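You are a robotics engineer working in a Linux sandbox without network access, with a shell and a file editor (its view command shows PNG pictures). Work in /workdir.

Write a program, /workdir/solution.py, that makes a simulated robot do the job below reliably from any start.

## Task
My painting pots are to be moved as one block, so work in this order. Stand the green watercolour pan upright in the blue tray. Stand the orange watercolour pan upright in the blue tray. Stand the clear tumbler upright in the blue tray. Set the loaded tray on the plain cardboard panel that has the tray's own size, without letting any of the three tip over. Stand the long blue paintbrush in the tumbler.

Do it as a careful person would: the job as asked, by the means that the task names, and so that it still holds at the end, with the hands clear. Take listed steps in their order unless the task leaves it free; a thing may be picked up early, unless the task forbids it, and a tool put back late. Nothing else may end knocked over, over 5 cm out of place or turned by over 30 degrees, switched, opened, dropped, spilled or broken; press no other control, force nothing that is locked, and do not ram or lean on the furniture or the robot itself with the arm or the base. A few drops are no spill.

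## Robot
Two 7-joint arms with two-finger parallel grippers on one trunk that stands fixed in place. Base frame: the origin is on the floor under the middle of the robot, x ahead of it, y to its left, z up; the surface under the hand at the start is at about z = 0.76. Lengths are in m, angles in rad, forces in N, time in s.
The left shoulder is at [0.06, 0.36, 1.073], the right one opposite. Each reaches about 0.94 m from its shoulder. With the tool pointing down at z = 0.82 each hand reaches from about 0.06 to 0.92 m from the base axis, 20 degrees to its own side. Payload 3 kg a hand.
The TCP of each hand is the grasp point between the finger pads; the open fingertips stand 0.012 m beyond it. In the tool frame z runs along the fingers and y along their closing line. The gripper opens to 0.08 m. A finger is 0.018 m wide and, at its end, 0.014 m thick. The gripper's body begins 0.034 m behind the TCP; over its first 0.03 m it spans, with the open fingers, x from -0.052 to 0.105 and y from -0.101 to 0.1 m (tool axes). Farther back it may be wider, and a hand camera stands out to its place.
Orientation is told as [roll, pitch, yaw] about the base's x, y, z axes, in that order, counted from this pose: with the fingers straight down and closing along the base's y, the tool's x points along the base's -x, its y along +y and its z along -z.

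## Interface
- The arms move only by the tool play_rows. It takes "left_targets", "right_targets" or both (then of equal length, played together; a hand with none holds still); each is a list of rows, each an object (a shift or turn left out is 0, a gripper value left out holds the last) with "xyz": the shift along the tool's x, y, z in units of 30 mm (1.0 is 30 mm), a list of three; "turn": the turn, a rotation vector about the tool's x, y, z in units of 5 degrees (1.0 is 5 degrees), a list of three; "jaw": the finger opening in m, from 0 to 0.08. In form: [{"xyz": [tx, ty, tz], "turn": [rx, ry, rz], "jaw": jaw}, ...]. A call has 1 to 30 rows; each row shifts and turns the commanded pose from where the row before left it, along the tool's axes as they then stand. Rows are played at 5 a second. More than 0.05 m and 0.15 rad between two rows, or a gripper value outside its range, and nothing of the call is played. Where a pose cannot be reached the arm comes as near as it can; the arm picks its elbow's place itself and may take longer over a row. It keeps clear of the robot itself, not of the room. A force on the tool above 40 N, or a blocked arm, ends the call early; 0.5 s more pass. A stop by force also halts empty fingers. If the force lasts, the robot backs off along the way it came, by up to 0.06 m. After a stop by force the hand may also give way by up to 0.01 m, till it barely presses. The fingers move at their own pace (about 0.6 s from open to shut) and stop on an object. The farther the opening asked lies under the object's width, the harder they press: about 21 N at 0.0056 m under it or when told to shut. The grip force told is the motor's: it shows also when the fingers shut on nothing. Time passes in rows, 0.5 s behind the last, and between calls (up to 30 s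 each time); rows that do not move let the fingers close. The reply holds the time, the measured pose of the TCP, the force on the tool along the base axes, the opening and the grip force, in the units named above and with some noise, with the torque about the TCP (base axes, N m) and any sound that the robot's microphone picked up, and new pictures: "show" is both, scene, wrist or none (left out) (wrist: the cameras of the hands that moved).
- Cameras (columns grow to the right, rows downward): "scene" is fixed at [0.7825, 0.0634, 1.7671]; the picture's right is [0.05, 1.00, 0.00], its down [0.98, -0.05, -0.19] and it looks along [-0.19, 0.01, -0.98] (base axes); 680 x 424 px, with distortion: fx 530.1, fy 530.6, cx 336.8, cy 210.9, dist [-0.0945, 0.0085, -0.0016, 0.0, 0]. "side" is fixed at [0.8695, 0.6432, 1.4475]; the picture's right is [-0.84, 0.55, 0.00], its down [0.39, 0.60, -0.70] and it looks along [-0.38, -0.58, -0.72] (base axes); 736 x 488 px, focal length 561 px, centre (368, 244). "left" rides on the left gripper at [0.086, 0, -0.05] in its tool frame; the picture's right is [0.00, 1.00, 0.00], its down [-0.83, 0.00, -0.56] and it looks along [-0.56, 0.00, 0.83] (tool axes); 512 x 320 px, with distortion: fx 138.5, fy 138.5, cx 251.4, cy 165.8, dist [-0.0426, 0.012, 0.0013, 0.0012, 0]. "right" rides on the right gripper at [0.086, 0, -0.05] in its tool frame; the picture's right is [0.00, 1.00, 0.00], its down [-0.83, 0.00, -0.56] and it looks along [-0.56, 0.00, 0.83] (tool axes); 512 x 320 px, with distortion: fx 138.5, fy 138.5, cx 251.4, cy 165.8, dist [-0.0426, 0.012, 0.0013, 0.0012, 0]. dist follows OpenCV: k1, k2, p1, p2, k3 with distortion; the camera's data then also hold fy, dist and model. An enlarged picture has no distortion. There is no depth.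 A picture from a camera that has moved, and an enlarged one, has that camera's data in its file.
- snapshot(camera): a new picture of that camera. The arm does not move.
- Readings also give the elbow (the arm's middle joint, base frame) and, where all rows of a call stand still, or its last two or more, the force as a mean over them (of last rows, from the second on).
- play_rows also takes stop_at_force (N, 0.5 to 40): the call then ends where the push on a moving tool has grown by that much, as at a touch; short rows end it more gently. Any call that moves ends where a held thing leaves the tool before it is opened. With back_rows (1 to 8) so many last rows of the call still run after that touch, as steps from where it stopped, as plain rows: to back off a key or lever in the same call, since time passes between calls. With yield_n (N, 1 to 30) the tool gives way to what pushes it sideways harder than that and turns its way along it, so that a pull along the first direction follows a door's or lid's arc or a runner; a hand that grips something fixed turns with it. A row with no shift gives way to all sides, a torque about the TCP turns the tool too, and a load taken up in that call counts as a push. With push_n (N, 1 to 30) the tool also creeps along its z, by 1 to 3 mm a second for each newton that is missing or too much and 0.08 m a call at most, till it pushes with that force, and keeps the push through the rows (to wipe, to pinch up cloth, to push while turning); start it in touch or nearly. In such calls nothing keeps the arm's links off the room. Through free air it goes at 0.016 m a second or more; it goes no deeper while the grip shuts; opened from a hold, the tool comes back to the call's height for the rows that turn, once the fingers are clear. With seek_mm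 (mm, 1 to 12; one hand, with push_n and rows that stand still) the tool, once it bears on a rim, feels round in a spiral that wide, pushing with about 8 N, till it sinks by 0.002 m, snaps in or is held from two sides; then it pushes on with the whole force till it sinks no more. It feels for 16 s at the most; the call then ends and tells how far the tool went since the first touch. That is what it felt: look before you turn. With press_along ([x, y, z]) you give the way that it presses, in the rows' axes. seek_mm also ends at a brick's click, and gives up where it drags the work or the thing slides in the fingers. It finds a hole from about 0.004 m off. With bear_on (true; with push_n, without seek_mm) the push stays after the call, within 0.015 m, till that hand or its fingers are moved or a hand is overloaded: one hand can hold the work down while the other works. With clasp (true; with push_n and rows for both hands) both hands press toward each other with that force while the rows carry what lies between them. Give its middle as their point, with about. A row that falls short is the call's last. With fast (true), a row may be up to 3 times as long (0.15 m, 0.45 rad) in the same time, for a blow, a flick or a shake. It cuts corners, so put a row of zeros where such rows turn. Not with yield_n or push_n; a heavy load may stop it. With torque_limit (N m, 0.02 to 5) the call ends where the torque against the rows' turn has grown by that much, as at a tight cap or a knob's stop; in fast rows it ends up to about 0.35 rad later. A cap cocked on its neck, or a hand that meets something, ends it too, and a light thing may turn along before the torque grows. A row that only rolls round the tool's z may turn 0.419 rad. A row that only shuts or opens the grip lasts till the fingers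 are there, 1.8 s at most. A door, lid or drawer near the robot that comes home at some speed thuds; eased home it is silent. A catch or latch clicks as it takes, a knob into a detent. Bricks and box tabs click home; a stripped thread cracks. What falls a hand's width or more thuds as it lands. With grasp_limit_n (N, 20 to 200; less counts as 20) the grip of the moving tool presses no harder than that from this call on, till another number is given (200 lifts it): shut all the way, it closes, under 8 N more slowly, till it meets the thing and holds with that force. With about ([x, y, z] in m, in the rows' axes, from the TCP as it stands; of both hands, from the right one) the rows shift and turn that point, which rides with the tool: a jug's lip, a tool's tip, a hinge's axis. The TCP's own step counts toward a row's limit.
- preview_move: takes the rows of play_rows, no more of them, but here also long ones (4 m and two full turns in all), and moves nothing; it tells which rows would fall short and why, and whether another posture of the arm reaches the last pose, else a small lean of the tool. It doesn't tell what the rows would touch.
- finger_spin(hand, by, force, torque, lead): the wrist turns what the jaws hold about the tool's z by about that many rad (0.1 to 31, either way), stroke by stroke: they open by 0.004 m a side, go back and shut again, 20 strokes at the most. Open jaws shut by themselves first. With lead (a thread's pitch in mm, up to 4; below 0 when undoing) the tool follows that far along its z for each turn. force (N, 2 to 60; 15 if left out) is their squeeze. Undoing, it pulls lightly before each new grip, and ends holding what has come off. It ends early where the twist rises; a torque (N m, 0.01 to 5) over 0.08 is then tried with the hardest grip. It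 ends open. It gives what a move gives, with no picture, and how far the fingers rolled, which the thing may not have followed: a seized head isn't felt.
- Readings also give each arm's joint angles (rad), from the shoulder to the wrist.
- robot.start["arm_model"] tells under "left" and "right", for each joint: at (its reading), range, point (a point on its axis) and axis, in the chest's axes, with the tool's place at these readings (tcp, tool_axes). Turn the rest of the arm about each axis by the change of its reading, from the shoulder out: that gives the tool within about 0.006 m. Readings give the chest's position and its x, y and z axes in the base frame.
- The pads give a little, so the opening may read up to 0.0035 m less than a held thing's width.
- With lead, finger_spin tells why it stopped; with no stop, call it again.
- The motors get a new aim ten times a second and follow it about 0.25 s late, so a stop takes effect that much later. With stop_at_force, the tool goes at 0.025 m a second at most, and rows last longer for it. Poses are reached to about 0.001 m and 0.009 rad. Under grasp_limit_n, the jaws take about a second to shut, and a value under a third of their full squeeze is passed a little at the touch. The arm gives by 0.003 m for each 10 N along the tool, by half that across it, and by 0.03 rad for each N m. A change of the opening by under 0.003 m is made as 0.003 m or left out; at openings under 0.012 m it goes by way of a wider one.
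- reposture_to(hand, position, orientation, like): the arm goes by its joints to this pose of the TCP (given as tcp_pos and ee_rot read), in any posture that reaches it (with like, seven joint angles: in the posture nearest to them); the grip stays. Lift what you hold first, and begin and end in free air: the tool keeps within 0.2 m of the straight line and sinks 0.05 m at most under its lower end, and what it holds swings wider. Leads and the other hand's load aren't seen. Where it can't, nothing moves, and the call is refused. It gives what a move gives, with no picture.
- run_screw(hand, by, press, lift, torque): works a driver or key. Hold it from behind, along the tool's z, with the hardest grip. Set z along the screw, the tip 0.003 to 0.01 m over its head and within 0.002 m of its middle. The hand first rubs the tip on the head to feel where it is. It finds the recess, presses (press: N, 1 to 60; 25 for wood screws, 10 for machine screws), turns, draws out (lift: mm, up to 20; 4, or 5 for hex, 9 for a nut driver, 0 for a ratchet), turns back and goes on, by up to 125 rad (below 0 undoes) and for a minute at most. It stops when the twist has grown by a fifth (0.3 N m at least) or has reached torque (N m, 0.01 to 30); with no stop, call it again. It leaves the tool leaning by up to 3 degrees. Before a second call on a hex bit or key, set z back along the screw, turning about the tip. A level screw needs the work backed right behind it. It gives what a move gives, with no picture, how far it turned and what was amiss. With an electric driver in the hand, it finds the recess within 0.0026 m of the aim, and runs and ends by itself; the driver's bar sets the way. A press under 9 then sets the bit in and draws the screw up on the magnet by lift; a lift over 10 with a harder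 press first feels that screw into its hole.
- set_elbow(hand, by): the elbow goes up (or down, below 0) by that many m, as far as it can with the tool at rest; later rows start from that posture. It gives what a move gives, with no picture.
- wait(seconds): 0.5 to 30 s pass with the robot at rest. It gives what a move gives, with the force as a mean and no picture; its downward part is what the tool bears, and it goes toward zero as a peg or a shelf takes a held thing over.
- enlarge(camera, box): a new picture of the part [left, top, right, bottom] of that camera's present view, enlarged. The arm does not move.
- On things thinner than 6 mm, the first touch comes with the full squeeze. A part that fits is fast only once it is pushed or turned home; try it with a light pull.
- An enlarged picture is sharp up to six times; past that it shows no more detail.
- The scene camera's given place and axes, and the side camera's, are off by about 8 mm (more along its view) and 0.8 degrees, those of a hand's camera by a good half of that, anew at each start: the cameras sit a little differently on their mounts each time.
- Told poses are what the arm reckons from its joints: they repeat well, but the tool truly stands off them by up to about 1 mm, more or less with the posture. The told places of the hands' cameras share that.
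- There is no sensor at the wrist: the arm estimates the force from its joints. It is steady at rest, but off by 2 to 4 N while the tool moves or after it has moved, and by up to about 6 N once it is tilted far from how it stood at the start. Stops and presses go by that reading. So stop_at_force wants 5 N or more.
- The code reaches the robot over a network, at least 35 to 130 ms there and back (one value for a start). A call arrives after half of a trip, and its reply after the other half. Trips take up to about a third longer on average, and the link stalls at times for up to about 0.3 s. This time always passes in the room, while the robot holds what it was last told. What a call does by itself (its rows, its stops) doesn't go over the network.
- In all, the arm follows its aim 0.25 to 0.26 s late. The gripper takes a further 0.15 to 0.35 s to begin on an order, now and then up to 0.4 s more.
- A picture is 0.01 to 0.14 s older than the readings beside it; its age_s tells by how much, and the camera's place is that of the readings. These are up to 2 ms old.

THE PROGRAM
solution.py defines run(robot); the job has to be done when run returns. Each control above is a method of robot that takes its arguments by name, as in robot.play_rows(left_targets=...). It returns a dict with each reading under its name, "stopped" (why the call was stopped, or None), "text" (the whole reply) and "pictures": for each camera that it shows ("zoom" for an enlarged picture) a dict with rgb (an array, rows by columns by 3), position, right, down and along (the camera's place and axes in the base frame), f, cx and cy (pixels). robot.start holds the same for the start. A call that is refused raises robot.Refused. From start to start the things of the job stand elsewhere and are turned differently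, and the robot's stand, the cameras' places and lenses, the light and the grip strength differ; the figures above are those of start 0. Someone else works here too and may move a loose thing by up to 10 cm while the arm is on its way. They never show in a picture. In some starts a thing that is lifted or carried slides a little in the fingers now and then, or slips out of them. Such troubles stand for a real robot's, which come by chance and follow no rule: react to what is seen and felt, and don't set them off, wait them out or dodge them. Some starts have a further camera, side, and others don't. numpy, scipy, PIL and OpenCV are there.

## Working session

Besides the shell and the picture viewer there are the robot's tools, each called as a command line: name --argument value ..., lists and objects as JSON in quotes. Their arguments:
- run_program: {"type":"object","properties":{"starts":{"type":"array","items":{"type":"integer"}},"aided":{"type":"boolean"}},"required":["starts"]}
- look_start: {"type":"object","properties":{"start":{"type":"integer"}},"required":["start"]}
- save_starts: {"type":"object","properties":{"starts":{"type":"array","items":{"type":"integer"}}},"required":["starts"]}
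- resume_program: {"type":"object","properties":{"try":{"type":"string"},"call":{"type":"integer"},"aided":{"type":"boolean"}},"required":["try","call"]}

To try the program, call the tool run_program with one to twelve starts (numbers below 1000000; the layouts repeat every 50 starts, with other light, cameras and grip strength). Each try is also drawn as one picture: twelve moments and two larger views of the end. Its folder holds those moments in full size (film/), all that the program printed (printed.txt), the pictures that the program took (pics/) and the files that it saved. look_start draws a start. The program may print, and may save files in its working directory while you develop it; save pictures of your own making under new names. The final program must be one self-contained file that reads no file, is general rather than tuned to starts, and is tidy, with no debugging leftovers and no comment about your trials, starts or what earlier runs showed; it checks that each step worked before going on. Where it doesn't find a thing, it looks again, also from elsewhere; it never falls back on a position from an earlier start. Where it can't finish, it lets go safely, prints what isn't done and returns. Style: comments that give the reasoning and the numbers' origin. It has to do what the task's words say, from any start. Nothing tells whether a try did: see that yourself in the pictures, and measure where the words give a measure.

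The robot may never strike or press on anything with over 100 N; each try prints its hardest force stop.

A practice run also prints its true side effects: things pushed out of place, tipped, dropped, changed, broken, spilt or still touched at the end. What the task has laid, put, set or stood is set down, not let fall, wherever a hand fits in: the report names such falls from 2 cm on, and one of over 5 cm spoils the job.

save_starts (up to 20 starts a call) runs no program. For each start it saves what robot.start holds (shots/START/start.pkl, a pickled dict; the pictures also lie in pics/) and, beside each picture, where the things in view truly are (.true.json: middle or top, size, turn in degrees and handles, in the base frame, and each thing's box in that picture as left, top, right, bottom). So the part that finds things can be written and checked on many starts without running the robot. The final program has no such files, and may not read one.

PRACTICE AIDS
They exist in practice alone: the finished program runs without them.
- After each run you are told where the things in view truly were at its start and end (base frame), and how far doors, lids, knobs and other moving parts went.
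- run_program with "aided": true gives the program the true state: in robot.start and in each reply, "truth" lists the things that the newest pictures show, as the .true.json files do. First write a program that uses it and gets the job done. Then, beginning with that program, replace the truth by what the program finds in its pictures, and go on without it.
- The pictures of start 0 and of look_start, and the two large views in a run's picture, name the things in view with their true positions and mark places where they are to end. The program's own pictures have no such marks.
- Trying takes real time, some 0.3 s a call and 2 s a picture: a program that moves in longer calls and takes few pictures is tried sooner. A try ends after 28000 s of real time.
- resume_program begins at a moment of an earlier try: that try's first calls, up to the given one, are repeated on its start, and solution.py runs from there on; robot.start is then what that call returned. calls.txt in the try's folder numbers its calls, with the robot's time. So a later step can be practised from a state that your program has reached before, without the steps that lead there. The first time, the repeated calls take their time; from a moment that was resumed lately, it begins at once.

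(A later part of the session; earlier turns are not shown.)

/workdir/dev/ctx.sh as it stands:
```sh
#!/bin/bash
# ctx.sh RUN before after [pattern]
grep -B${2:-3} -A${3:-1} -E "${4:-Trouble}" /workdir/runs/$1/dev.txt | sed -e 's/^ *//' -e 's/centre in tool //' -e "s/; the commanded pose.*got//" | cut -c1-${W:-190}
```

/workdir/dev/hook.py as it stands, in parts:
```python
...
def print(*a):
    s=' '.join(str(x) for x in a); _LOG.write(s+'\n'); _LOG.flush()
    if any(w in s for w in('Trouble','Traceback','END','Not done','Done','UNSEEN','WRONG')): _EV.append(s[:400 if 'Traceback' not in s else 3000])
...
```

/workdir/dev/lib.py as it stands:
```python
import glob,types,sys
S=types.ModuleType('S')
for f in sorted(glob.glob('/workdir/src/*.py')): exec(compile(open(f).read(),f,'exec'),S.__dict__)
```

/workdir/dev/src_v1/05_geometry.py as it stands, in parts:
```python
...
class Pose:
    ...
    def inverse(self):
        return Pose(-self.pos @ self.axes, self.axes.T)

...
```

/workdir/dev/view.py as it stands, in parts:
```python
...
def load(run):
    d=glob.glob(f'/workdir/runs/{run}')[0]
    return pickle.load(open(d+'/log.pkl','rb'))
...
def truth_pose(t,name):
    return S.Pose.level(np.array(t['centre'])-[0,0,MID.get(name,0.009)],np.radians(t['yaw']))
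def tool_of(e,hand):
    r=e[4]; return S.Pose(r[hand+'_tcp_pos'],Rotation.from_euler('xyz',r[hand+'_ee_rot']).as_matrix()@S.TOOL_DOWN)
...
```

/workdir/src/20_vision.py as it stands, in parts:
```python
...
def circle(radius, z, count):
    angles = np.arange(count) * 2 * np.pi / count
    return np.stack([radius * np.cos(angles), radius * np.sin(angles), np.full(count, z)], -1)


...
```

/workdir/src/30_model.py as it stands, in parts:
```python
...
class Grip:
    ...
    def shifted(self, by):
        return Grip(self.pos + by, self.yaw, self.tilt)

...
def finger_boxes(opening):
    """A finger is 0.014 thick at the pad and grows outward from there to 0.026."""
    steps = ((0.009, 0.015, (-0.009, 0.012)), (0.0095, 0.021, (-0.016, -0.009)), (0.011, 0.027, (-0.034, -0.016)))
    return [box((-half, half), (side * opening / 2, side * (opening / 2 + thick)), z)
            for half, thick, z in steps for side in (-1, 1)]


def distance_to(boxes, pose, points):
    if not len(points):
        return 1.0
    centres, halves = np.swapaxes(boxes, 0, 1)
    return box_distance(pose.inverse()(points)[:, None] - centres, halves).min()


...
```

run_program --starts '[16,18,12,21,51,70,14,15,17,22,23,25]' --aided true

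```text
start 16: the program ran to its end; ended at 263 s after 165 calls; force stops 0; side effects: none; picture: runs/014_start16/film.png
truly, at the start (base frame, m): green watercolour pan middle [0.564, 0.292, 0.769], turned 175.0 degrees; parts tray top [0.698, 0.066, 0.764], turned 109.0 degrees; orange watercolour pan middle [0.666, 0.189, 0.769], turned 96.0 degrees; tumbler middle [0.573, -0.17, 0.802], turned 51.0 degrees; parts tray middle [0.698, 0.066, 0.775], turned 109.0 degrees; cardboard panel top [0.615, -0.436, 0.763], turned 82.0 degrees; art brush middle [0.583, 0.007, 0.765], turned 84.0 degrees; water glass top [0.573, -0.17, 0.772], turned 51.0 degrees; cardboard cash card middle [0.8, 0.235, 0.761], turned -95.0 degrees; cardboard panel middle [0.615, -0.436, 0.761], turned 82.0 degrees; cardboard cash card middle [0.815, 0.125, 0.761], turned -82.0 degrees; cardboard strip middle [0.805, 0.34, 0.761], turned -2.0 degrees; cardboard trimming middle [0.82, 0.035, 0.761], turned -55.0 degrees; cardboard trimming middle [0.785, 0.005, 0.761], turned -102.0 degrees; blank cardboard key middle [0.882, 0.098, 0.761], turned -98.0 degrees; front note roller middle [0.944, 0.305, 0.792], turned to 0.0 degrees (shut 0.0, open 360.0)
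truly, at the end (base frame, m): green watercolour pan middle [0.636, -0.446, 0.776], turned 150.0 degrees; parts tray top [0.615, -0.436, 0.767], turned 83.0 degrees; orange watercolour pan middle [0.605, -0.483, 0.776], turned 71.0 degrees; tumbler middle [0.608, -0.4, 0.809], turned 23.0 degrees; parts tray middle [0.615, -0.436, 0.778], turned 83.0 degrees; cardboard panel top [0.615, -0.436, 0.763], turned 82.0 degrees; art brush middle [0.63, -0.432, 0.873], turned -56.0 degrees; water glass top [0.608, -0.4, 0.779], turned 23.0 degrees; cardboard panel middle [0.615, -0.436, 0.761], turned 82.0 degrees
truly, parts that move: front note roller turns from 0 (shut) to 360 (open) degrees: 0 at the start, 0 to 0 on the way, 0 at the end; springy stick end turns from 0 (shut) to 12 (open) degrees: -0 at the start, -0 to -0 on the way, -0 at the end; glue gun trigger slides from 0 (shut) to 9 (open) mm: -0 at the start, -0 to -0 on the way, -0 at the end
Done.
END calls 165 pics 72 clock 262.6 cpu 37

start 18: the program ran to its end; ended at 254 s after 161 calls; force stops 0; side effects: none; picture: runs/014_start18/film.png
truly, at the start (base frame, m): green watercolour pan middle [0.666, 0.284, 0.769], turned -94.0 degrees; parts tray top [0.653, 0.052, 0.764], turned -76.0 degrees; orange watercolour pan middle [0.58, 0.252, 0.769], turned -6.0 degrees; tumbler middle [0.66, -0.095, 0.802], turned -32.0 degrees; parts tray middle [0.653, 0.052, 0.775], turned -76.0 degrees; cardboard panel top [0.613, -0.429, 0.763], turned -60.0 degrees; art brush middle [0.536, 0.004, 0.765], turned 107.0 degrees; water glass top [0.66, -0.095, 0.772], turned -32.0 degrees; cardboard trimming middle [0.778, -0.07, 0.761], turned -82.0 degrees; cardboard panel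 middle [0.613, -0.429, 0.761], turned -60.0 degrees; cardboard trimming middle [0.785, 0.005, 0.761], turned -102.0 degrees; cardboard cash card middle [0.8, 0.235, 0.761], turned -95.0 degrees; short craft stick middle [0.855, -0.265, 0.761], turned 0.0 degrees; cardboard cash card middle [0.815, 0.125, 0.761], turned -82.0 degrees; cardboard trimming middle [0.82, 0.035, 0.761], turned -55.0 degrees; short bamboo peg middle [0.85, -0.295, 0.762], turned -8.0 degrees
truly, at the end (base frame, m): green watercolour pan middle [0.631, -0.47, 0.776], turned -82.0 degrees; parts tray top [0.612, -0.428, 0.767], turned -60.0 degrees; orange watercolour pan middle [0.635, -0.423, 0.776], turned 6.0 degrees; tumbler middle [0.586, -0.403, 0.809], turned -19.0 degrees; parts tray middle [0.612, -0.428, 0.778], turned -60.0 degrees; cardboard panel top [0.613, -0.429, 0.763], turned -60.0 degrees; art brush middle [0.566, -0.37, 0.873], turned 120.0 degrees; water glass top [0.586, -0.403, 0.779], turned -19.0 degrees; cardboard panel middle [0.613, -0.429, 0.761], turned -60.0 degrees
truly, parts that move: front note roller turns from 0 (shut) to 360 (open) degrees: 0 at the start, 0 to 0 on the way, 0 at the end; springy stick end turns from 0 (shut) to 12 (open) degrees: -0 at the start, -0 to -0 on the way, -0 at the end; confirm push button slides from 0 (shut) to 2 (open) mm: -0 at the start, -0 to -0 on the way, -0 at the end; glue gun trigger slides from 0 (shut) to 9 (open) mm: -0 at the start, -0 to -0 on the way, -0 at the end
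Done.
END calls 161 pics 65 clock 253.9 cpu 39

start 12: the program ran to its end; ended at 403 s after 238 calls; force stops 0; side effects: none; picture: runs/014_start12/film.png
truly, at the start (base frame, m): green watercolour pan middle [0.688, 0.344, 0.769], turned 90.0 degrees; parts tray top [0.676, 0.084, 0.764], turned 1.0 degrees; orange watercolour pan middle [0.593, 0.376, 0.769], turned 83.0 degrees; tumbler middle [0.62, -0.147, 0.802], turned -53.0 degrees; parts tray middle [0.676, 0.084, 0.775], turned 1.0 degrees; cardboard panel top [0.708, -0.469, 0.763], turned -136.0 degrees; art brush middle [0.567, 0.071, 0.765], turned 94.0 degrees; water glass top [0.62, -0.147, 0.772], turned -53.0 degrees
truly, at the end (base frame, m): green watercolour pan middle [0.741, -0.443, 0.776], turned -44.0 degrees; parts tray top [0.708, -0.47, 0.767], turned -136.0 degrees; orange watercolour pan middle [0.689, -0.457, 0.776], turned -44.0 degrees; tumbler middle [0.688, -0.51, 0.809], turned -177.0 degrees; parts tray middle [0.708, -0.47, 0.778], turned -136.0 degrees; cardboard panel top [0.708, -0.469, 0.763], turned -136.0 degrees; art brush middle [0.696, -0.473, 0.873], turned 77.0 degrees; water glass top [0.688, -0.51, 0.779], turned -177.0 degrees; cardboard panel middle [0.708, -0.469, 0.761], turned -136.0 degrees
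truly, parts that move: springy stick end turns from 0 (shut) to 12 (open) degrees: -0 at the start, -0 to -0 on the way, -0 at the end
      [223] UNSEEN SLIDE brush [1.2 0.3 0.7] tilt 20
      [225] UNSEEN SLIDE brush [0.7 1.4 1.3] tilt 20
      [228] UNSEEN SLIDE brush [1.1 3.8 3.9] tilt 9
      [232] UNSEEN SLIDE brush [2.1 3.9 4. ] tilt 9
Done.
END calls 238 pics 91 clock 403.5 cpu 43

start 21: the program ran to its end; ended at 246 s after 142 calls; force stops 0; side effects: none; picture: runs/014_start21/film.png
truly, at the start (base frame, m): green watercolour pan middle [0.691, 0.3, 0.769], turned -96.0 degrees; parts tray top [0.74, 0.073, 0.764], turned 173.0 degrees; orange watercolour pan middle [0.623, 0.172, 0.769], turned 179.0 degrees; tumbler middle [0.716, -0.146, 0.802], turned -62.0 degrees; parts tray middle [0.74, 0.073, 0.775], turned 173.0 degrees; cardboard panel top [0.691, -0.422, 0.763], turned -162.0 degrees; art brush middle [0.599, -0.084, 0.765], turned 98.0 degrees; water glass top [0.716, -0.146, 0.772], turned -62.0 degrees; cardboard panel middle [0.691, -0.422, 0.761], turned -162.0 degrees; cardboard trimming middle [0.828, -0.07, 0.761], turned -82.0 degrees; short craft stick middle [0.905, -0.265, 0.761], turned 0.0 degrees; glue rod middle [0.877, -0.345, 0.763], turned -92.0 degrees; short bamboo peg middle [0.9, -0.295, 0.762], turned -8.0 degrees; glue rod middle [0.879, -0.37, 0.763], turned -89.0 degrees; springy stick end middle [0.919, -0.265, 0.761], turned to -0.0 degrees (shut 0.0, open 12.0); cardboard trimming middle [0.835, 0.005, 0.761], turned -102.0 degrees
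truly, at the end (base frame, m): green watercolour pan middle [0.703, -0.439, 0.776], turned 114.0 degrees; parts tray top [0.691, -0.421, 0.767], turned 18.0 degrees; orange watercolour pan middle [0.733, -0.403, 0.776], turned 29.0 degrees; tumbler middle [0.65, -0.42, 0.809], turned 136.0 degrees; parts tray middle [0.691, -0.421, 0.778], turned 18.0 degrees; cardboard panel top [0.691, -0.422, 0.763], turned -162.0 degrees; art brush middle [0.636, -0.383, 0.873], turned 110.0 degrees; water glass top [0.65, -0.42, 0.779], turned 136.0 degrees; cardboard panel middle [0.691, -0.422, 0.761], turned -162.0 degrees
truly, parts that move: springy stick end turns from 0 (shut) to 12 (open) degrees: -0 at the start, -0 to -0 on the way, -0 at the end; confirm push button slides from 0 (shut) to 2 (open) mm: -0 at the start, -0 to -0 on the way, -0 at the end; front note roller turns from 0 (shut) to 360 (open) degrees: 0 at the start, 0 to 0 on the way, 0 at the end; glue gun trigger slides from 0 (shut) to 9 (open) mm: -0 at the start, -0 to -0 on the way, -0 at the end
Done.
END calls 142 pics 63 clock 246.0 cpu 56

start 51: the program ran to its end; ended at 244 s after 141 calls; force stops 0; side effects: none; picture: runs/014_start51/film.png
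truly, at the start (base frame, m): green watercolour pan middle [0.568, 0.445, 0.769], turned -9.0 degrees; parts tray top [0.687, 0.17, 0.764], turned 15.0 degrees; orange watercolour pan middle [0.647, 0.335, 0.769], turned -180.0 degrees; tumbler middle [0.717, -0.099, 0.802], turned 45.0 degrees; parts tray middle [0.687, 0.17, 0.775], turned 15.0 degrees; cardboard panel top [0.586, -0.175, 0.763], turned 93.0 degrees; art brush middle [0.532, 0.188, 0.765], turned -79.0 degrees; water glass top [0.717, -0.099, 0.772], turned 45.0 degrees; cardboard panel middle [0.586, -0.175, 0.761], turned 93.0 degrees; cardboard cash card middle [0.8, 0.285, 0.761], turned -95.0 degrees; cardboard strip middle [0.805, 0.39, 0.761], turned -2.0 degrees; cardboard cash card middle [0.815, 0.175, 0.761], turned -82.0 degrees; cardboard trimming middle [0.778, -0.02, 0.761], turned -82.0 degrees; card banknote middle [0.805, 0.505, 0.76], turned -86.0 degrees; short craft stick middle [0.855, -0.215, 0.761], turned 0.0 degrees; cardboard trimming middle [0.785, 0.055, 0.761], turned -102.0 degrees
truly, at the end (base frame, m): green watercolour pan middle [0.606, -0.148, 0.776], turned 73.0 degrees; parts tray top [0.586, -0.177, 0.767], turned 93.0 degrees; orange watercolour pan middle [0.566, -0.173, 0.776], turned -99.0 degrees; tumbler middle [0.601, -0.212, 0.809], turned 126.0 degrees; parts tray middle [0.586, -0.177, 0.778], turned 93.0 degrees; cardboard panel top [0.586, -0.175, 0.763], turned 93.0 degrees; art brush middle [0.607, -0.251, 0.873], turned -79.0 degrees; water glass top [0.601, -0.212, 0.779], turned 126.0 degrees
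truly, parts that move: front note roller turns from 0 (shut) to 360 (open) degrees: 0 at the start, 0 to 0 on the way, 0 at the end; springy stick end turns from 0 (shut) to 12 (open) degrees: -0 at the start, -0 to -0 on the way, -0 at the end; confirm push button slides from 0 (shut) to 2 (open) mm: -0 at the start, -0 to -0 on the way, -0 at the end
Done.
END calls 141 pics 61 clock 243.6 cpu 45

start 70: the program ran to its end; ended at 265 s after 153 calls; force stops 0; side effects: none; picture: runs/014_start70/film.png
truly, at the start (base frame, m): green watercolour pan middle [0.57, 0.491, 0.769], turned 8.0 degrees; parts tray top [0.636, 0.197, 0.764], turned -96.0 degrees; orange watercolour pan middle [0.507, 0.35, 0.769], turned 0.0 degrees; tumbler middle [0.62, -0.041, 0.802], turned -157.0 degrees; parts tray middle [0.636, 0.197, 0.775], turned -96.0 degrees; cardboard panel top [0.586, -0.232, 0.763], turned -24.0 degrees; art brush middle [0.49, -0.046, 0.765], turned 60.0 degrees; water glass top [0.62, -0.041, 0.772], turned -157.0 degrees; cardboard strip middle [0.755, 0.44, 0.761], turned -2.0 degrees; cardboard cash card middle [0.75, 0.335, 0.761], turned -95.0 degrees; card banknote middle [0.755, 0.555, 0.76], turned -86.0 degrees; cardboard panel middle [0.586, -0.232, 0.761], turned -24.0 degrees; cardboard cash card middle [0.765, 0.225, 0.761], turned -82.0 degrees; card banknote middle [0.825, 0.56, 0.76], turned -93.0 degrees; card banknote middle [0.76, 0.675, 0.76], turned -96.0 degrees; front note roller middle [0.894, 0.405, 0.792], turned to 0.0 degrees (shut 0.0, open 360.0)
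truly, at the end (base frame, m): green watercolour pan middle [0.542, -0.22, 0.776], turned -100.0 degrees; parts tray top [0.586, -0.232, 0.767], turned 156.0 degrees; orange watercolour pan middle [0.586, -0.213, 0.776], turned -108.0 degrees; tumbler middle [0.616, -0.259, 0.809], turned 95.0 degrees; parts tray middle [0.586, -0.232, 0.778], turned 156.0 degrees; cardboard panel top [0.586, -0.232, 0.763], turned -24.0 degrees; art brush middle [0.653, -0.266, 0.873], turned -13.0 degrees; water glass top [0.616, -0.259, 0.779], turned 95.0 degrees; cardboard panel middle [0.586, -0.232, 0.761], turned -24.0 degrees
truly, parts that move: front note roller turns from 0 (shut) to 360 (open) degrees: 0 at the start, 0 to 0 on the way, 0 at the end; springy stick end turns from 0 (shut) to 12 (open) degrees: -0 at the start, -0 to -0 on the way, -0 at the end
Trouble: the left hand didn't get where it was sent (stopped in row 2 (left hand): the force on the tool chang
Done.
END calls 153 pics 65 clock 265.1 cpu 36

start 14: the program ran to its end; ended at 248 s after 143 calls; force stops 0; side effects: none; picture: runs/014_start14/film.png
truly, at the start (base frame, m): green watercolour pan middle [0.598, 0.29, 0.769], turned -90.0 degrees; parts tray top [0.611, 0.109, 0.764], turned 123.0 degrees; orange watercolour pan middle [0.639, 0.381, 0.769], turned 178.0 degrees; tumbler middle [0.653, -0.042, 0.802], turned 108.0 degrees; parts tray middle [0.611, 0.109, 0.775], turned 123.0 degrees; cardboard panel top [0.534, -0.215, 0.763], turned -133.0 degrees; art brush middle [0.477, 0.178, 0.765], turned 89.0 degrees; water glass top [0.653, -0.042, 0.772], turned 108.0 degrees; cardboard cash card middle [0.75, 0.285, 0.761], turned -95.0 degrees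; cardboard panel middle [0.534, -0.215, 0.761], turned -133.0 degrees; cardboard strip middle [0.755, 0.39, 0.761], turned -2.0 degrees; cardboard cash card middle [0.765, 0.175, 0.761], turned -82.0 degrees; cardboard trimming middle [0.728, -0.02, 0.761], turned -82.0 degrees; cardboard trimming middle [0.735, 0.055, 0.761], turned -102.0 degrees; card banknote middle [0.755, 0.505, 0.76], turned -86.0 degrees; cardboard trimming middle [0.77, 0.085, 0.761], turned -55.0 degrees
truly, at the end (base frame, m): green watercolour pan middle [0.569, -0.184, 0.776], turned 16.0 degrees; parts tray top [0.534, -0.215, 0.767], turned -133.0 degrees; orange watercolour pan middle [0.522, -0.195, 0.776], turned -76.0 degrees; tumbler middle [0.517, -0.25, 0.809], turned -146.0 degrees; parts tray middle [0.534, -0.215, 0.778], turned -133.0 degrees; cardboard panel top [0.534, -0.215, 0.763], turned -133.0 degrees; art brush middle [0.555, -0.242, 0.873], turned 12.0 degrees; water glass top [0.517, -0.25, 0.779], turned -146.0 degrees; cardboard panel middle [0.534, -0.215, 0.761], turned -133.0 degrees
truly, parts that move: front note roller turns from 0 (shut) to 360 (open) degrees: 0 at the start, 0 to 0 on the way, 0 at the end; confirm push button slides from 0 (shut) to 2 (open) mm: -0 at the start, -0 to -0 on the way, -0 at the end; springy stick end turns from 0 (shut) to 12 (open) degrees: -0 at the start, -0 to -0 on the way, -0 at the end; note flap turns from 0 (shut) to 140 (open) degrees: -0 at the start, -0 to -0 on the way, -0 at the end
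Done.
END calls 143 pics 64 clock 247.5 cpu 37

start 15: the program ran to its end; ended at 240 s after 149 calls; force stops 0; side effects: none; picture: runs/014_start15/film.png
truly, at the start (base frame, m): green watercolour pan middle [0.6, 0.419, 0.769], turned -96.0 degrees; parts tray top [0.74, 0.05, 0.764], turned 0.0 degrees; orange watercolour pan middle [0.701, 0.208, 0.769], turned 2.0 degrees; tumbler middle [0.687, -0.075, 0.802], turned -119.0 degrees; parts tray middle [0.74, 0.05, 0.775], turned 0.0 degrees; cardboard panel top [0.676, -0.262, 0.763], turned -59.0 degrees; art brush middle [0.593, -0.038, 0.765], turned 104.0 degrees; water glass top [0.687, -0.075, 0.772], turned -119.0 degrees; cardboard panel middle [0.676, -0.262, 0.761], turned -59.0 degrees; cardboard cash card middle [0.85, 0.235, 0.761], turned -95.0 degrees
truly, at the end (base frame, m): green watercolour pan middle [0.657, -0.223, 0.776], turned -155.0 degrees; parts tray top [0.676, -0.263, 0.767], turned -60.0 degrees; orange watercolour pan middle [0.656, -0.269, 0.776], turned -81.0 degrees; tumbler middle [0.706, -0.29, 0.809], turned -178.0 degrees; parts tray middle [0.676, -0.263, 0.778], turned -60.0 degrees; cardboard panel top [0.676, -0.262, 0.763], turned -59.0 degrees; art brush middle [0.696, -0.252, 0.873], turned 105.0 degrees; water glass top [0.706, -0.29, 0.779], turned -178.0 degrees
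truly, parts that move: springy stick end turns from 0 (shut) to 12 (open) degrees: -0 at the start, -0 to -0 on the way, -0 at the end; front note roller turns from 0 (shut) to 360 (open) degrees: 0 at the start, 0 to 0 on the way, 0 at the end; confirm push button slides from 0 (shut) to 2 (open) mm: -0 at the start, -0 to -0 on the way, -0 at the end
Done.
END calls 149 pics 68 clock 240.0 cpu 37

start 17: the program ran to its end; ended at 230 s after 156 calls; force stops 0; side effects: none; picture: runs/014_start17/film.png
truly, at the start (base frame, m): green watercolour pan middle [0.714, 0.358, 0.769], turned 169.0 degrees; parts tray top [0.648, 0.1, 0.764], turned 91.0 degrees; orange watercolour pan middle [0.58, 0.28, 0.769], turned -90.0 degrees; tumbler middle [0.662, -0.18, 0.802], turned 37.0 degrees; parts tray middle [0.648, 0.1, 0.775], turned 91.0 degrees; cardboard panel top [0.581, -0.321, 0.763], turned -173.0 degrees; art brush middle [0.529, 0.0, 0.765], turned -114.0 degrees; water glass top [0.662, -0.18, 0.772], turned 37.0 degrees; cardboard panel middle [0.581, -0.321, 0.761], turned -173.0 degrees; short craft stick middle [0.855, -0.215, 0.761], turned 0.0 degrees; glue rod middle [0.827, -0.295, 0.763], turned -92.0 degrees; glue rod middle [0.829, -0.32, 0.763], turned -89.0 degrees; springy stick end middle [0.869, -0.215, 0.761], turned to -0.0 degrees (shut 0.0, open 12.0); cardboard trimming middle [0.778, -0.02, 0.761], turned -82.0 degrees; confirm key middle [0.89, -0.071, 0.761], turned -61.0 degrees; cardboard keypad middle [0.889, -0.04, 0.761], turned -61.0 degrees
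truly, at the end (base frame, m): green watercolour pan middle [0.587, -0.342, 0.776], turned 79.0 degrees; parts tray top [0.581, -0.321, 0.767], turned 6.0 degrees; orange watercolour pan middle [0.621, -0.312, 0.776], turned -180.0 degrees; tumbler middle [0.541, -0.316, 0.809], turned -56.0 degrees; parts tray middle [0.581, -0.321, 0.778], turned 6.0 degrees; cardboard panel top [0.581, -0.321, 0.763], turned -173.0 degrees; art brush middle [0.521, -0.348, 0.873], turned -119.0 degrees; water glass top [0.541, -0.316, 0.779], turned -56.0 degrees; cardboard panel middle [0.581, -0.321, 0.761], turned -173.0 degrees
truly, parts that move: springy stick end turns from 0 (shut) to 12 (open) degrees: -0 at the start, -0 to -0 on the way, -0 at the end; note flap turns from 0 (shut) to 140 (open) degrees: -0 at the start, -0 to -0 on the way, -0 at the end; confirm push button slides from 0 (shut) to 2 (open) mm: -0 at the start, -0 to -0 on the way, -0 at the end; front note roller turns from 0 (shut) to 360 (open) degrees: 0 at the start, 0 to 0 on the way, 0 at the end
Trouble: the tumbler has left the fingers
Done.
END calls 156 pics 70 clock 229.8 cpu 28

start 22: the program ran to its end; ended at 220 s after 146 calls; force stops 0; side effects: none; picture: runs/014_start22/film.png
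truly, at the start (base frame, m): green watercolour pan middle [0.594, 0.229, 0.769], turned -90.0 degrees; parts tray top [0.603, 0.004, 0.764], turned -7.0 degrees; orange watercolour pan middle [0.66, 0.348, 0.769], turned 177.0 degrees; tumbler middle [0.57, -0.115, 0.802], turned 24.0 degrees; parts tray middle [0.603, 0.004, 0.775], turned -7.0 degrees; cardboard panel top [0.518, -0.324, 0.763], turned 34.0 degrees; art brush middle [0.466, 0.153, 0.765], turned -88.0 degrees; water glass top [0.57, -0.115, 0.772], turned 24.0 degrees; cardboard panel middle [0.518, -0.324, 0.761], turned 34.0 degrees; cardboard cash card middle [0.75, 0.285, 0.761], turned -95.0 degrees; cardboard cash card middle [0.765, 0.175, 0.761], turned -82.0 degrees; cardboard trimming middle [0.735, 0.055, 0.761], turned -102.0 degrees; cardboard trimming middle [0.77, 0.085, 0.761], turned -55.0 degrees; cardboard strip middle [0.755, 0.39, 0.761], turned -2.0 degrees; blank cardboard key middle [0.832, 0.148, 0.761], turned -98.0 degrees; glue rod middle [0.777, -0.295, 0.763], turned -92.0 degrees
truly, at the end (base frame, m): green watercolour pan middle [0.559, -0.301, 0.776], turned -44.0 degrees; parts tray top [0.518, -0.324, 0.767], turned 34.0 degrees; orange watercolour pan middle [0.513, -0.305, 0.776], turned -136.0 degrees; tumbler middle [0.496, -0.357, 0.809], turned 72.0 degrees; parts tray middle [0.518, -0.324, 0.778], turned 34.0 degrees; cardboard panel top [0.518, -0.324, 0.763], turned 34.0 degrees; art brush middle [0.496, -0.395, 0.873], turned -88.0 degrees; water glass top [0.496, -0.357, 0.779], turned 72.0 degrees; cardboard panel middle [0.518, -0.324, 0.761], turned 34.0 degrees
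truly, parts that move: front note roller turns from 0 (shut) to 360 (open) degrees: 0 at the start, 0 to 0 on the way, 0 at the end; confirm push button slides from 0 (shut) to 2 (open) mm: -0 at the start, -0 to -0 on the way, -0 at the end; springy stick end turns from 0 (shut) to 12 (open) degrees: -0 at the start, -0 to -0 on the way, -0 at the end; note flap turns from 0 (shut) to 140 (open) degrees: -0 at the start, -0 to -0 on the way, -0 at the end; glue gun trigger slides from 0 (shut) to 9 (open) mm: -0 at the start, -0 to -0 on the way, -0 at the end
Done.
END calls 146 pics 67 clock 219.7 cpu 38

start 23: the program ran to its end; ended at 265 s after 157 calls; force stops 0; side effects: none; picture: runs/014_start23/film.png
truly, at the start (base frame, m): green watercolour pan middle [0.592, 0.476, 0.769], turned 2.0 degrees; parts tray top [0.594, -0.032, 0.764], turned 81.0 degrees; orange watercolour pan middle [0.581, 0.281, 0.769], turned -6.0 degrees; tumbler middle [0.649, -0.293, 0.802], turned 72.0 degrees; parts tray middle [0.594, -0.032, 0.775], turned 81.0 degrees; cardboard panel top [0.487, -0.376, 0.763], turned -92.0 degrees; art brush middle [0.488, -0.128, 0.765], turned -85.0 degrees; water glass top [0.649, -0.293, 0.772], turned 72.0 degrees; cardboard panel middle [0.487, -0.376, 0.761], turned -92.0 degrees; cardboard cash card middle [0.75, 0.285, 0.761], turned -95.0 degrees; cardboard cash card middle [0.765, 0.175, 0.761], turned -82.0 degrees; cardboard strip middle [0.755, 0.39, 0.761], turned -2.0 degrees; glue rod middle [0.777, -0.295, 0.763], turned -92.0 degrees; short craft stick middle [0.805, -0.215, 0.761], turned 0.0 degrees; cardboard trimming middle [0.77, 0.085, 0.761], turned -55.0 degrees; glue rod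 middle [0.779, -0.32, 0.763], turned -89.0 degrees
truly, at the end (base frame, m): green watercolour pan middle [0.494, -0.331, 0.776], turned -7.0 degrees; parts tray top [0.487, -0.375, 0.767], turned 88.0 degrees; orange watercolour pan middle [0.468, -0.37, 0.776], turned -2.0 degrees; tumbler middle [0.5, -0.415, 0.809], turned 76.0 degrees; parts tray middle [0.487, -0.375, 0.778], turned 88.0 degrees; cardboard panel top [0.487, -0.376, 0.763], turned -92.0 degrees; art brush middle [0.499, -0.453, 0.873], turned -89.0 degrees; water glass top [0.5, -0.415, 0.779], turned 76.0 degrees; cardboard panel middle [0.487, -0.376, 0.761], turned -92.0 degrees
truly, parts that move: confirm push button slides from 0 (shut) to 2 (open) mm: -0 at the start, -0 to -0 on the way, -0 at the end; springy stick end turns from 0 (shut) to 12 (open) degrees: -0 at the start, -0 to -0 on the way, -0 at the end; front note roller turns from 0 (shut) to 360 (open) degrees: 0 at the start, 0 to 0 on the way, 0 at the end
Trouble: the green pan has left the fingers
Done.
END calls 157 pics 69 clock 265.4 cpu 41

start 25: the program ran to its end; ended at 338 s after 194 calls; force stops 0; side effects: none; picture: runs/014_start25/film.png
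truly, at the start (base frame, m): green watercolour pan middle [0.658, 0.236, 0.769], turned -171.0 degrees; parts tray top [0.677, 0.058, 0.764], turned -173.0 degrees; orange watercolour pan middle [0.58, 0.28, 0.769], turned -90.0 degrees; tumbler middle [0.692, -0.119, 0.802], turned 117.0 degrees; parts tray middle [0.677, 0.058, 0.775], turned -173.0 degrees; cardboard panel top [0.632, -0.424, 0.763], turned 179.0 degrees; art brush middle [0.513, -0.07, 0.765], turned -78.0 degrees; water glass top [0.692, -0.119, 0.772], turned 117.0 degrees; cardboard cash card middle [0.8, 0.285, 0.761], turned -95.0 degrees; cardboard strip middle [0.805, 0.39, 0.761], turned -2.0 degrees; cardboard cash card middle [0.815, 0.175, 0.761], turned -82.0 degrees; cardboard panel middle [0.632, -0.424, 0.761], turned 179.0 degrees; cardboard trimming middle [0.778, -0.02, 0.761], turned -82.0 degrees; short craft stick middle [0.855, -0.215, 0.761], turned 0.0 degrees; cardboard trimming middle [0.785, 0.055, 0.761], turned -102.0 degrees; glue rod middle [0.827, -0.295, 0.763], turned -92.0 degrees
truly, at the end (base frame, m): green watercolour pan middle [0.677, -0.428, 0.776], turned -2.0 degrees; parts tray top [0.632, -0.423, 0.767], turned 0.0 degrees; orange watercolour pan middle [0.637, -0.402, 0.776], turned 79.0 degrees; tumbler middle [0.592, -0.436, 0.809], turned -76.0 degrees; parts tray middle [0.632, -0.423, 0.778], turned 0.0 degrees; cardboard panel top [0.632, -0.424, 0.763], turned 179.0 degrees; art brush middle [0.601, -0.473, 0.873], turned -75.0 degrees; water glass top [0.592, -0.436, 0.779], turned -76.0 degrees; cardboard panel middle [0.632, -0.424, 0.761], turned 179.0 degrees
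truly, parts that move: springy stick end turns from 0 (shut) to 12 (open) degrees: -0 at the start, -0 to -0 on the way, -0 at the end; front note roller turns from 0 (shut) to 360 (open) degrees: 0 at the start, 0 to 0 on the way, 0 at the end
Trouble: the brush has slid
Trouble: the brush has slid
Done.
END calls 194 pics 82 clock 337.6 cpu 35
```

```bash
cd /workdir; W=170; echo == 12; grep -n -E "Now|Trouble|UNSEEN|held brush|take|relocate" runs/014_start12/dev.txt | tail -42 | sed -e 's/^\([0-9]*\): */\1 /' -e 's/centre in tool //' | cut -c1-150; echo == 70; dev/ctx.sh 014_start70 5 3;  echo == 17; dev/ctx.sh 014_start17 5 4; echo == 23; dev/ctx.sh 014_start23 5 4; echo == 25; dev/ctx.sh 014_start25 6 3
```

```text
== 12
3 Now standing the green pan in the tray
9 [29] t=85.1 take green pan left cost 1.0 yaw -2.93,0.00->-2.92,0.00 gap 0.0422
18 Now standing the orange pan in the tray
23 [50] t=111.1 take orange pan left cost 0.8 yaw -1.26,0.00->-1.24,0.00 gap 0.0422
32 Now standing the tumbler in the tray
37 [74] t=137.9 take tumbler left cost 0.0 yaw 0.00,0.00->0.01,0.00 gap 0.0622
46 Now setting the tray on the panel
52 [101] t=175.2 take tray right cost 4.9 yaw 3.15,0.42->0.76,0.42 gap 0.0026
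54 Trouble: the tray has slid far
57 Now finding the tray
59 Now finding the green pan
61 Now finding the orange pan
63 Now finding the tumbler
65 Now setting the tray on the panel
74 [134] t=230.4 take tray right cost 5.0 yaw 2.69,0.42->0.76,0.42 gap 0.0026
93 Now standing the brush in the tumbler
96 [163] t=267.9 take brush right cost 0.1 yaw 1.64,0.00->2.09,-0.00 gap 0.0075
102 [170] t=276.7 relocate brush
103 Now standing the brush in the tumbler
105 [179] held brush: [-13.9   0.5   8.8] yaw 120.0 tilt 2 z [0.76, 0.77]
106 [181] held brush: [-13.6   0.9   8.7] yaw 120.0 tilt 2 z [0.785, 0.795]
108 [181] t=293.8 take brush right cost 1.3 yaw -1.05,0.00->-1.83,1.13 gap 0.0077
109 [185] held brush: [-13.3  -0.1  11.7] yaw 76.0 tilt 73 z [0.87, 1.087]
110 Trouble: the brush has slid
112 Now finding the brush
115 Now standing the brush in the tumbler
117 [204] held brush: [-14.4   0.8   9.3] yaw 120.0 tilt 2 z [0.76, 0.77]
118 [207] held brush: [-14.7   0.7   9.4] yaw 120.0 tilt 2 z [0.784, 0.794]
120 [207] t=357.7 take brush right cost 1.3 yaw -1.05,0.00->-1.83,1.13 gap 0.0077
122 Trouble: the brush has left the fingers
124 Now finding the brush
127 Now standing the brush in the tumbler
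129 [223] held brush: [-14.    1.3   8.1] yaw 104.0 tilt 20 z [0.758, 0.772]
130 [223] UNSEEN SLIDE brush [1.2 0.3 0.7] tilt 20
131 [225] held brush: [-14.3   1.    7.5] yaw 105.0 tilt 20 z [0.785, 0.798]
132 [225] UNSEEN SLIDE brush [0.7 1.4 1.3] tilt 20
134 [225] t=379.0 take brush right cost 1.4 yaw -1.33,0.00->-1.83,1.13 gap 0.0077
135 [228] held brush: [-10.3   0.1  10.8] yaw 77.0 tilt 74 z [0.873, 1.093]
136 [228] UNSEEN SLIDE brush [1.1 3.8 3.9] tilt 9
138 [229] held brush: [-10.2   1.   11. ] yaw 77.0 tilt 74 z [0.873, 1.093]
140 [232] held brush: [-10.1   1.   11.1] yaw 77.0 tilt 74 z [0.874, 1.093]
141 [232] UNSEEN SLIDE brush [2.1 3.9 4. ] tilt 9
== 70
Now setting the tray on the panel
[87] t=160.7 look right panel True err [-0.4  0.2] -0.5deg
[90] t=169.4 look left tray True err [-0.  -0.1] 0.0deg
[92] t=172.5 STOPPED: stopped in row 4 (left hand): the force on the tool changed by as much as was asked {'left_tcp_pos': [0.6849, 0.1896, 0.8565], 'left_wrist_force': [-0.1, 0.9, 3.5], 'le
[93] t=173.7 STOPPED: stopped in row 2 (left hand): the force on the tool changed by as much as was asked {'left_tcp_pos': [0.6846, 0.1894, 0.8552], 'left_wrist_force': [0.1, 0.1, 1.3], 'lef
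Trouble: the left hand didn't get where it was sent (stopped in row 2 (left hand): the force on the tool changed by as much as was asked)
Now setting the tray on the panel
[96] t=181.8 look right panel True err [-0.6  0.2] -0.5deg
[99] t=190.4 look left tray True err [-0.3 -0.3] 0.0deg
== 17
[71] held tumbler: [-0.6  0.7 23.5] yaw 37.0 tilt 0 z [0.76, 0.845]
[73] held tumbler: [-0.7  1.  23.1] yaw 37.0 tilt 0 z [0.802, 0.888]
[73] t=128.0 follow slid=False at [ 0.661 -0.181  0.868] gap 0.0634
[73] t=128.0 take tumbler right cost 0.0 yaw 0.00,0.00->-0.09,0.00 gap 0.0634
[74] t=129.8 STOPPED: stopped in row 6 (right hand): the held thing left the tool; the commanded pose is now the measured one {'right_tcp_pos': [0.6526, -0.1007, 0.8675], 'right_wrist_force'
Trouble: the tumbler has left the fingers
[76] t=132.7 release 
Now finding the tumbler
[78] truth tumbler: [0.662, -0.18, 0.845] 37.0 -> [0.66, -0.144, 0.802] 34.0 tilt 0
[80] t=133.9 look right tumbler True err [-0.3 -0.1]
== 23
[26] held green pan: [ 0.4 -0.2  9.2] yaw 2.0 tilt 0 z [0.76, 0.778]
[28] held green pan: [-0.1 -0.1  9.8] yaw 3.0 tilt 1 z [0.798, 0.816]
[28] t=82.6 follow slid=False at [0.592 0.476 0.817] gap 0.0427
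[28] t=82.6 take green pan left cost 1.7 yaw -1.47,0.00->-1.52,0.00 gap 0.0427
[29] t=87.5 STOPPED: stopped in row 22 (left hand): the held thing left the tool; the commanded pose is now the measured one {'left_tcp_pos': [0.604, 0.0517, 0.82], 'left_wrist_force': [0.5,
Trouble: the green pan has left the fingers
[31] t=91.0 release 
Now finding the green pan
[34] truth green pan: [0.592, 0.476, 0.807] 3.0 -> [0.604, 0.08, 0.769] -10.0 tilt 0
[36] t=99.9 look right green pan True err [ 0.5 -0.1]
== 25
[135] t=222.8 look right brush True err [-0.3 -0.3] 0.1deg
[141] held brush: [-14.6  -0.3   8.3] yaw -78.0 tilt 1 z [0.76, 0.77]
[143] held brush: [-14.6   0.2   8.2] yaw -78.0 tilt 1 z [0.785, 0.796]
[143] t=231.8 follow slid=False at [ 0.515 -0.084  0.799] gap 0.0076
[143] t=231.8 take brush right cost 1.5 yaw 1.78,0.00->1.83,1.13 gap 0.0076
[147] held brush: [-13.9   0.2  13.6] yaw -76.0 tilt 77 z [0.867, 1.088]
Trouble: the brush has slid
[151] t=254.2 release 
Now finding the brush
[154] truth brush: [0.566, -0.342, 0.977] -76.0 -> [0.513, -0.071, 0.765] -78.0 tilt 0
[154] t=263.6 look left brush True err [-1.1  0.4] 0.4deg
Now standing the brush in the tumbler
[157] t=273.3 look right brush True err [-0.5 -0.3] 0.2deg
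[163] held brush: [-14.5  -0.2   8.2] yaw -78.0 tilt 1 z [0.76, 0.77]
[165] held brush: [-14.5   0.7  12.4] yaw -78.0 tilt 7 z [0.768, 0.807]
Trouble: the brush has slid
[168] t=287.6 release 
Now finding the brush
[171] truth brush: [0.512, -0.071, 0.787] -78.0 -> [0.512, -0.071, 0.765] -78.0 tilt 0
```

```bash
cd /workdir; cat > dev/t19.py <<'E'
# true clearance of the pinching fingers to the tumbler's rim on the way down
import sys,glob,os; sys.path.insert(0,'/workdir/dev')
from view import *
for d in sorted(glob.glob('/workdir/runs/'+sys.argv[1])):
    log,m=load(os.path.basename(d)); prev=None
    for e in log:
        h=e[5].get('holding')
        if h and h[0]=='tray' and prev!='tray':
            tool=tool_of(e,h[1]); t=e[3]['tumbler']; p=truth_pose(t,'tumbler')
            rim=p(S.circle(S.TUMBLER_RADIUS,S.TUMBLER_HEIGHT,128))
            gaps=[(S.distance_to(S.finger_boxes(0.014),tool.shifted(z*S.UP),rim),z) for z in np.arange(0,0.1,0.002)]
            print(os.path.basename(d),e[0],'rim gap %.1f at tcp z %.3f'%(min(gaps)[0]*1000,min(gaps)[1]+tool.pos[2]),'body %.1f'%(1000*S.distance_to(S.HAND_BODY,tool,rim)),'tumbler in tool',tool.inverse()(p.pos+0.018*S.UP)*1000)
        prev=h and h[0]
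E
python3 dev/t19.py '014*'; sed -n 44,60p runs/014_start12/dev.txt | cut -c1-170;  sed -n 120,127p runs/014_start12/dev.txt | cut -c1-270
```

```text
014_start12 98 rim gap 4.0 at tcp z 0.855 body 5.1 tumbler in tool [42.56 36.55 18.74]
014_start12 132 rim gap 3.0 at tcp z 0.856 body 6.0 tumbler in tool [42.24 33.84 19.55]
014_start14 99 rim gap 45.8 at tcp z 0.856 body 20.6 tumbler in tool [ 73.91 -60.38  33.93]
014_start15 106 rim gap 7.9 at tcp z 0.856 body 5.5 tumbler in tool [46.18 36.8  20.93]
014_start16 103 rim gap 1.2 at tcp z 0.857 body 6.1 tumbler in tool [39.02 36.21 18.28]
014_start17 114 rim gap 5.1 at tcp z 0.856 body 6.1 tumbler in tool [ 42.82 -37.75  20.07]
014_start18 95 rim gap 45.5 at tcp z 0.856 body 19.3 tumbler in tool [ 74.67 -58.74  33.82]
014_start21 96 rim gap 1.8 at tcp z 0.856 body 6.0 tumbler in tool [ 40.95 -33.89  19.12]
014_start22 105 rim gap -0.6 at tcp z 0.855 body 6.2 tumbler in tool [38.07 32.49 18.  ]
014_start23 117 rim gap -0.1 at tcp z 0.854 body 5.8 tumbler in tool [38.02 34.6  17.47]
014_start25 105 rim gap 0.2 at tcp z 0.854 body 6.2 tumbler in tool [38.18 35.77 17.88]
014_start51 94 rim gap 46.8 at tcp z 0.856 body 21.7 tumbler in tool [ 74.31 -61.7   34.24]
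014_start70 105 rim gap 16.4 at tcp z 0.856 body 5.7 tumbler in tool [ 54.28 -37.06  24.72]
   [83] t=148.5 look left tray True err [-0.1  0.3] -0.3deg
   [84] t=148.5 look left tumbler True err [-1.4  0.5]
Now setting the tray on the panel
   [87] t=156.0 look right panel True err [ 0.  -0.4] -0.3deg
   [90] t=165.1 look right tray True err [-1.1  0.3] -0.3deg
      [98] held tray: centre in tool [ 5.1 49.   9.1] yaw 1.0 tilt 0 z [0.76, 0.79]
      [101] held tray: centre in tool [ 5.  49.2  9. ] yaw 1.0 tilt 0 z [0.777, 0.807]
   [101] t=175.2 follow slid=False at [0.668 0.133 0.798] gap 0.0026
   [101] t=175.2 take tray right cost 4.9 yaw 3.15,0.42->0.76,0.42 gap 0.0026
      [104] held tray: centre in tool [-6.3 48.4 25. ] yaw -26.0 tilt 0 z [0.76, 0.79]
Trouble: the tray has slid far
      [105] t=180.7 STOPPED: stopped in row 5 (right hand): the held thing left the tool; the commanded pose is now the measured one {'right_tcp_pos': [0.6819, 0.0152, 0.
   [107] t=183.8 release 
Now finding the tray
   [111] t=196.1 look left tray True err [0.7 1. ] 0.1deg
Now finding the green pan
   [113] t=197.4 look left green pan True err [0.2 0.4]
   [207] t=357.7 take brush right cost 1.3 yaw -1.05,0.00->-1.83,1.13 gap 0.0077
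      [208] t=362.0 STOPPED: stopped in row 18 (right hand): the held thing left the tool; the commanded pose is now the measured one {'right_tcp_pos': [0.6211, -0.216, 0.8548], 'right_wrist_force': [4.4, 0.2, -2.2], 'right_finger_gap': 0.0, 'right_grip_force': 32.2}
Trouble: the brush has left the fingers
   [210] t=364.9 release 
Now finding the brush
      [212] truth brush: [0.599, 0.052, 0.789] 120.0 -> [0.619, -0.176, 0.765] 104.0 tilt 18
   [214] t=366.8 look right brush True err [-0.9 -0.2] -0.1deg
Now standing the brush in the tumbler
```

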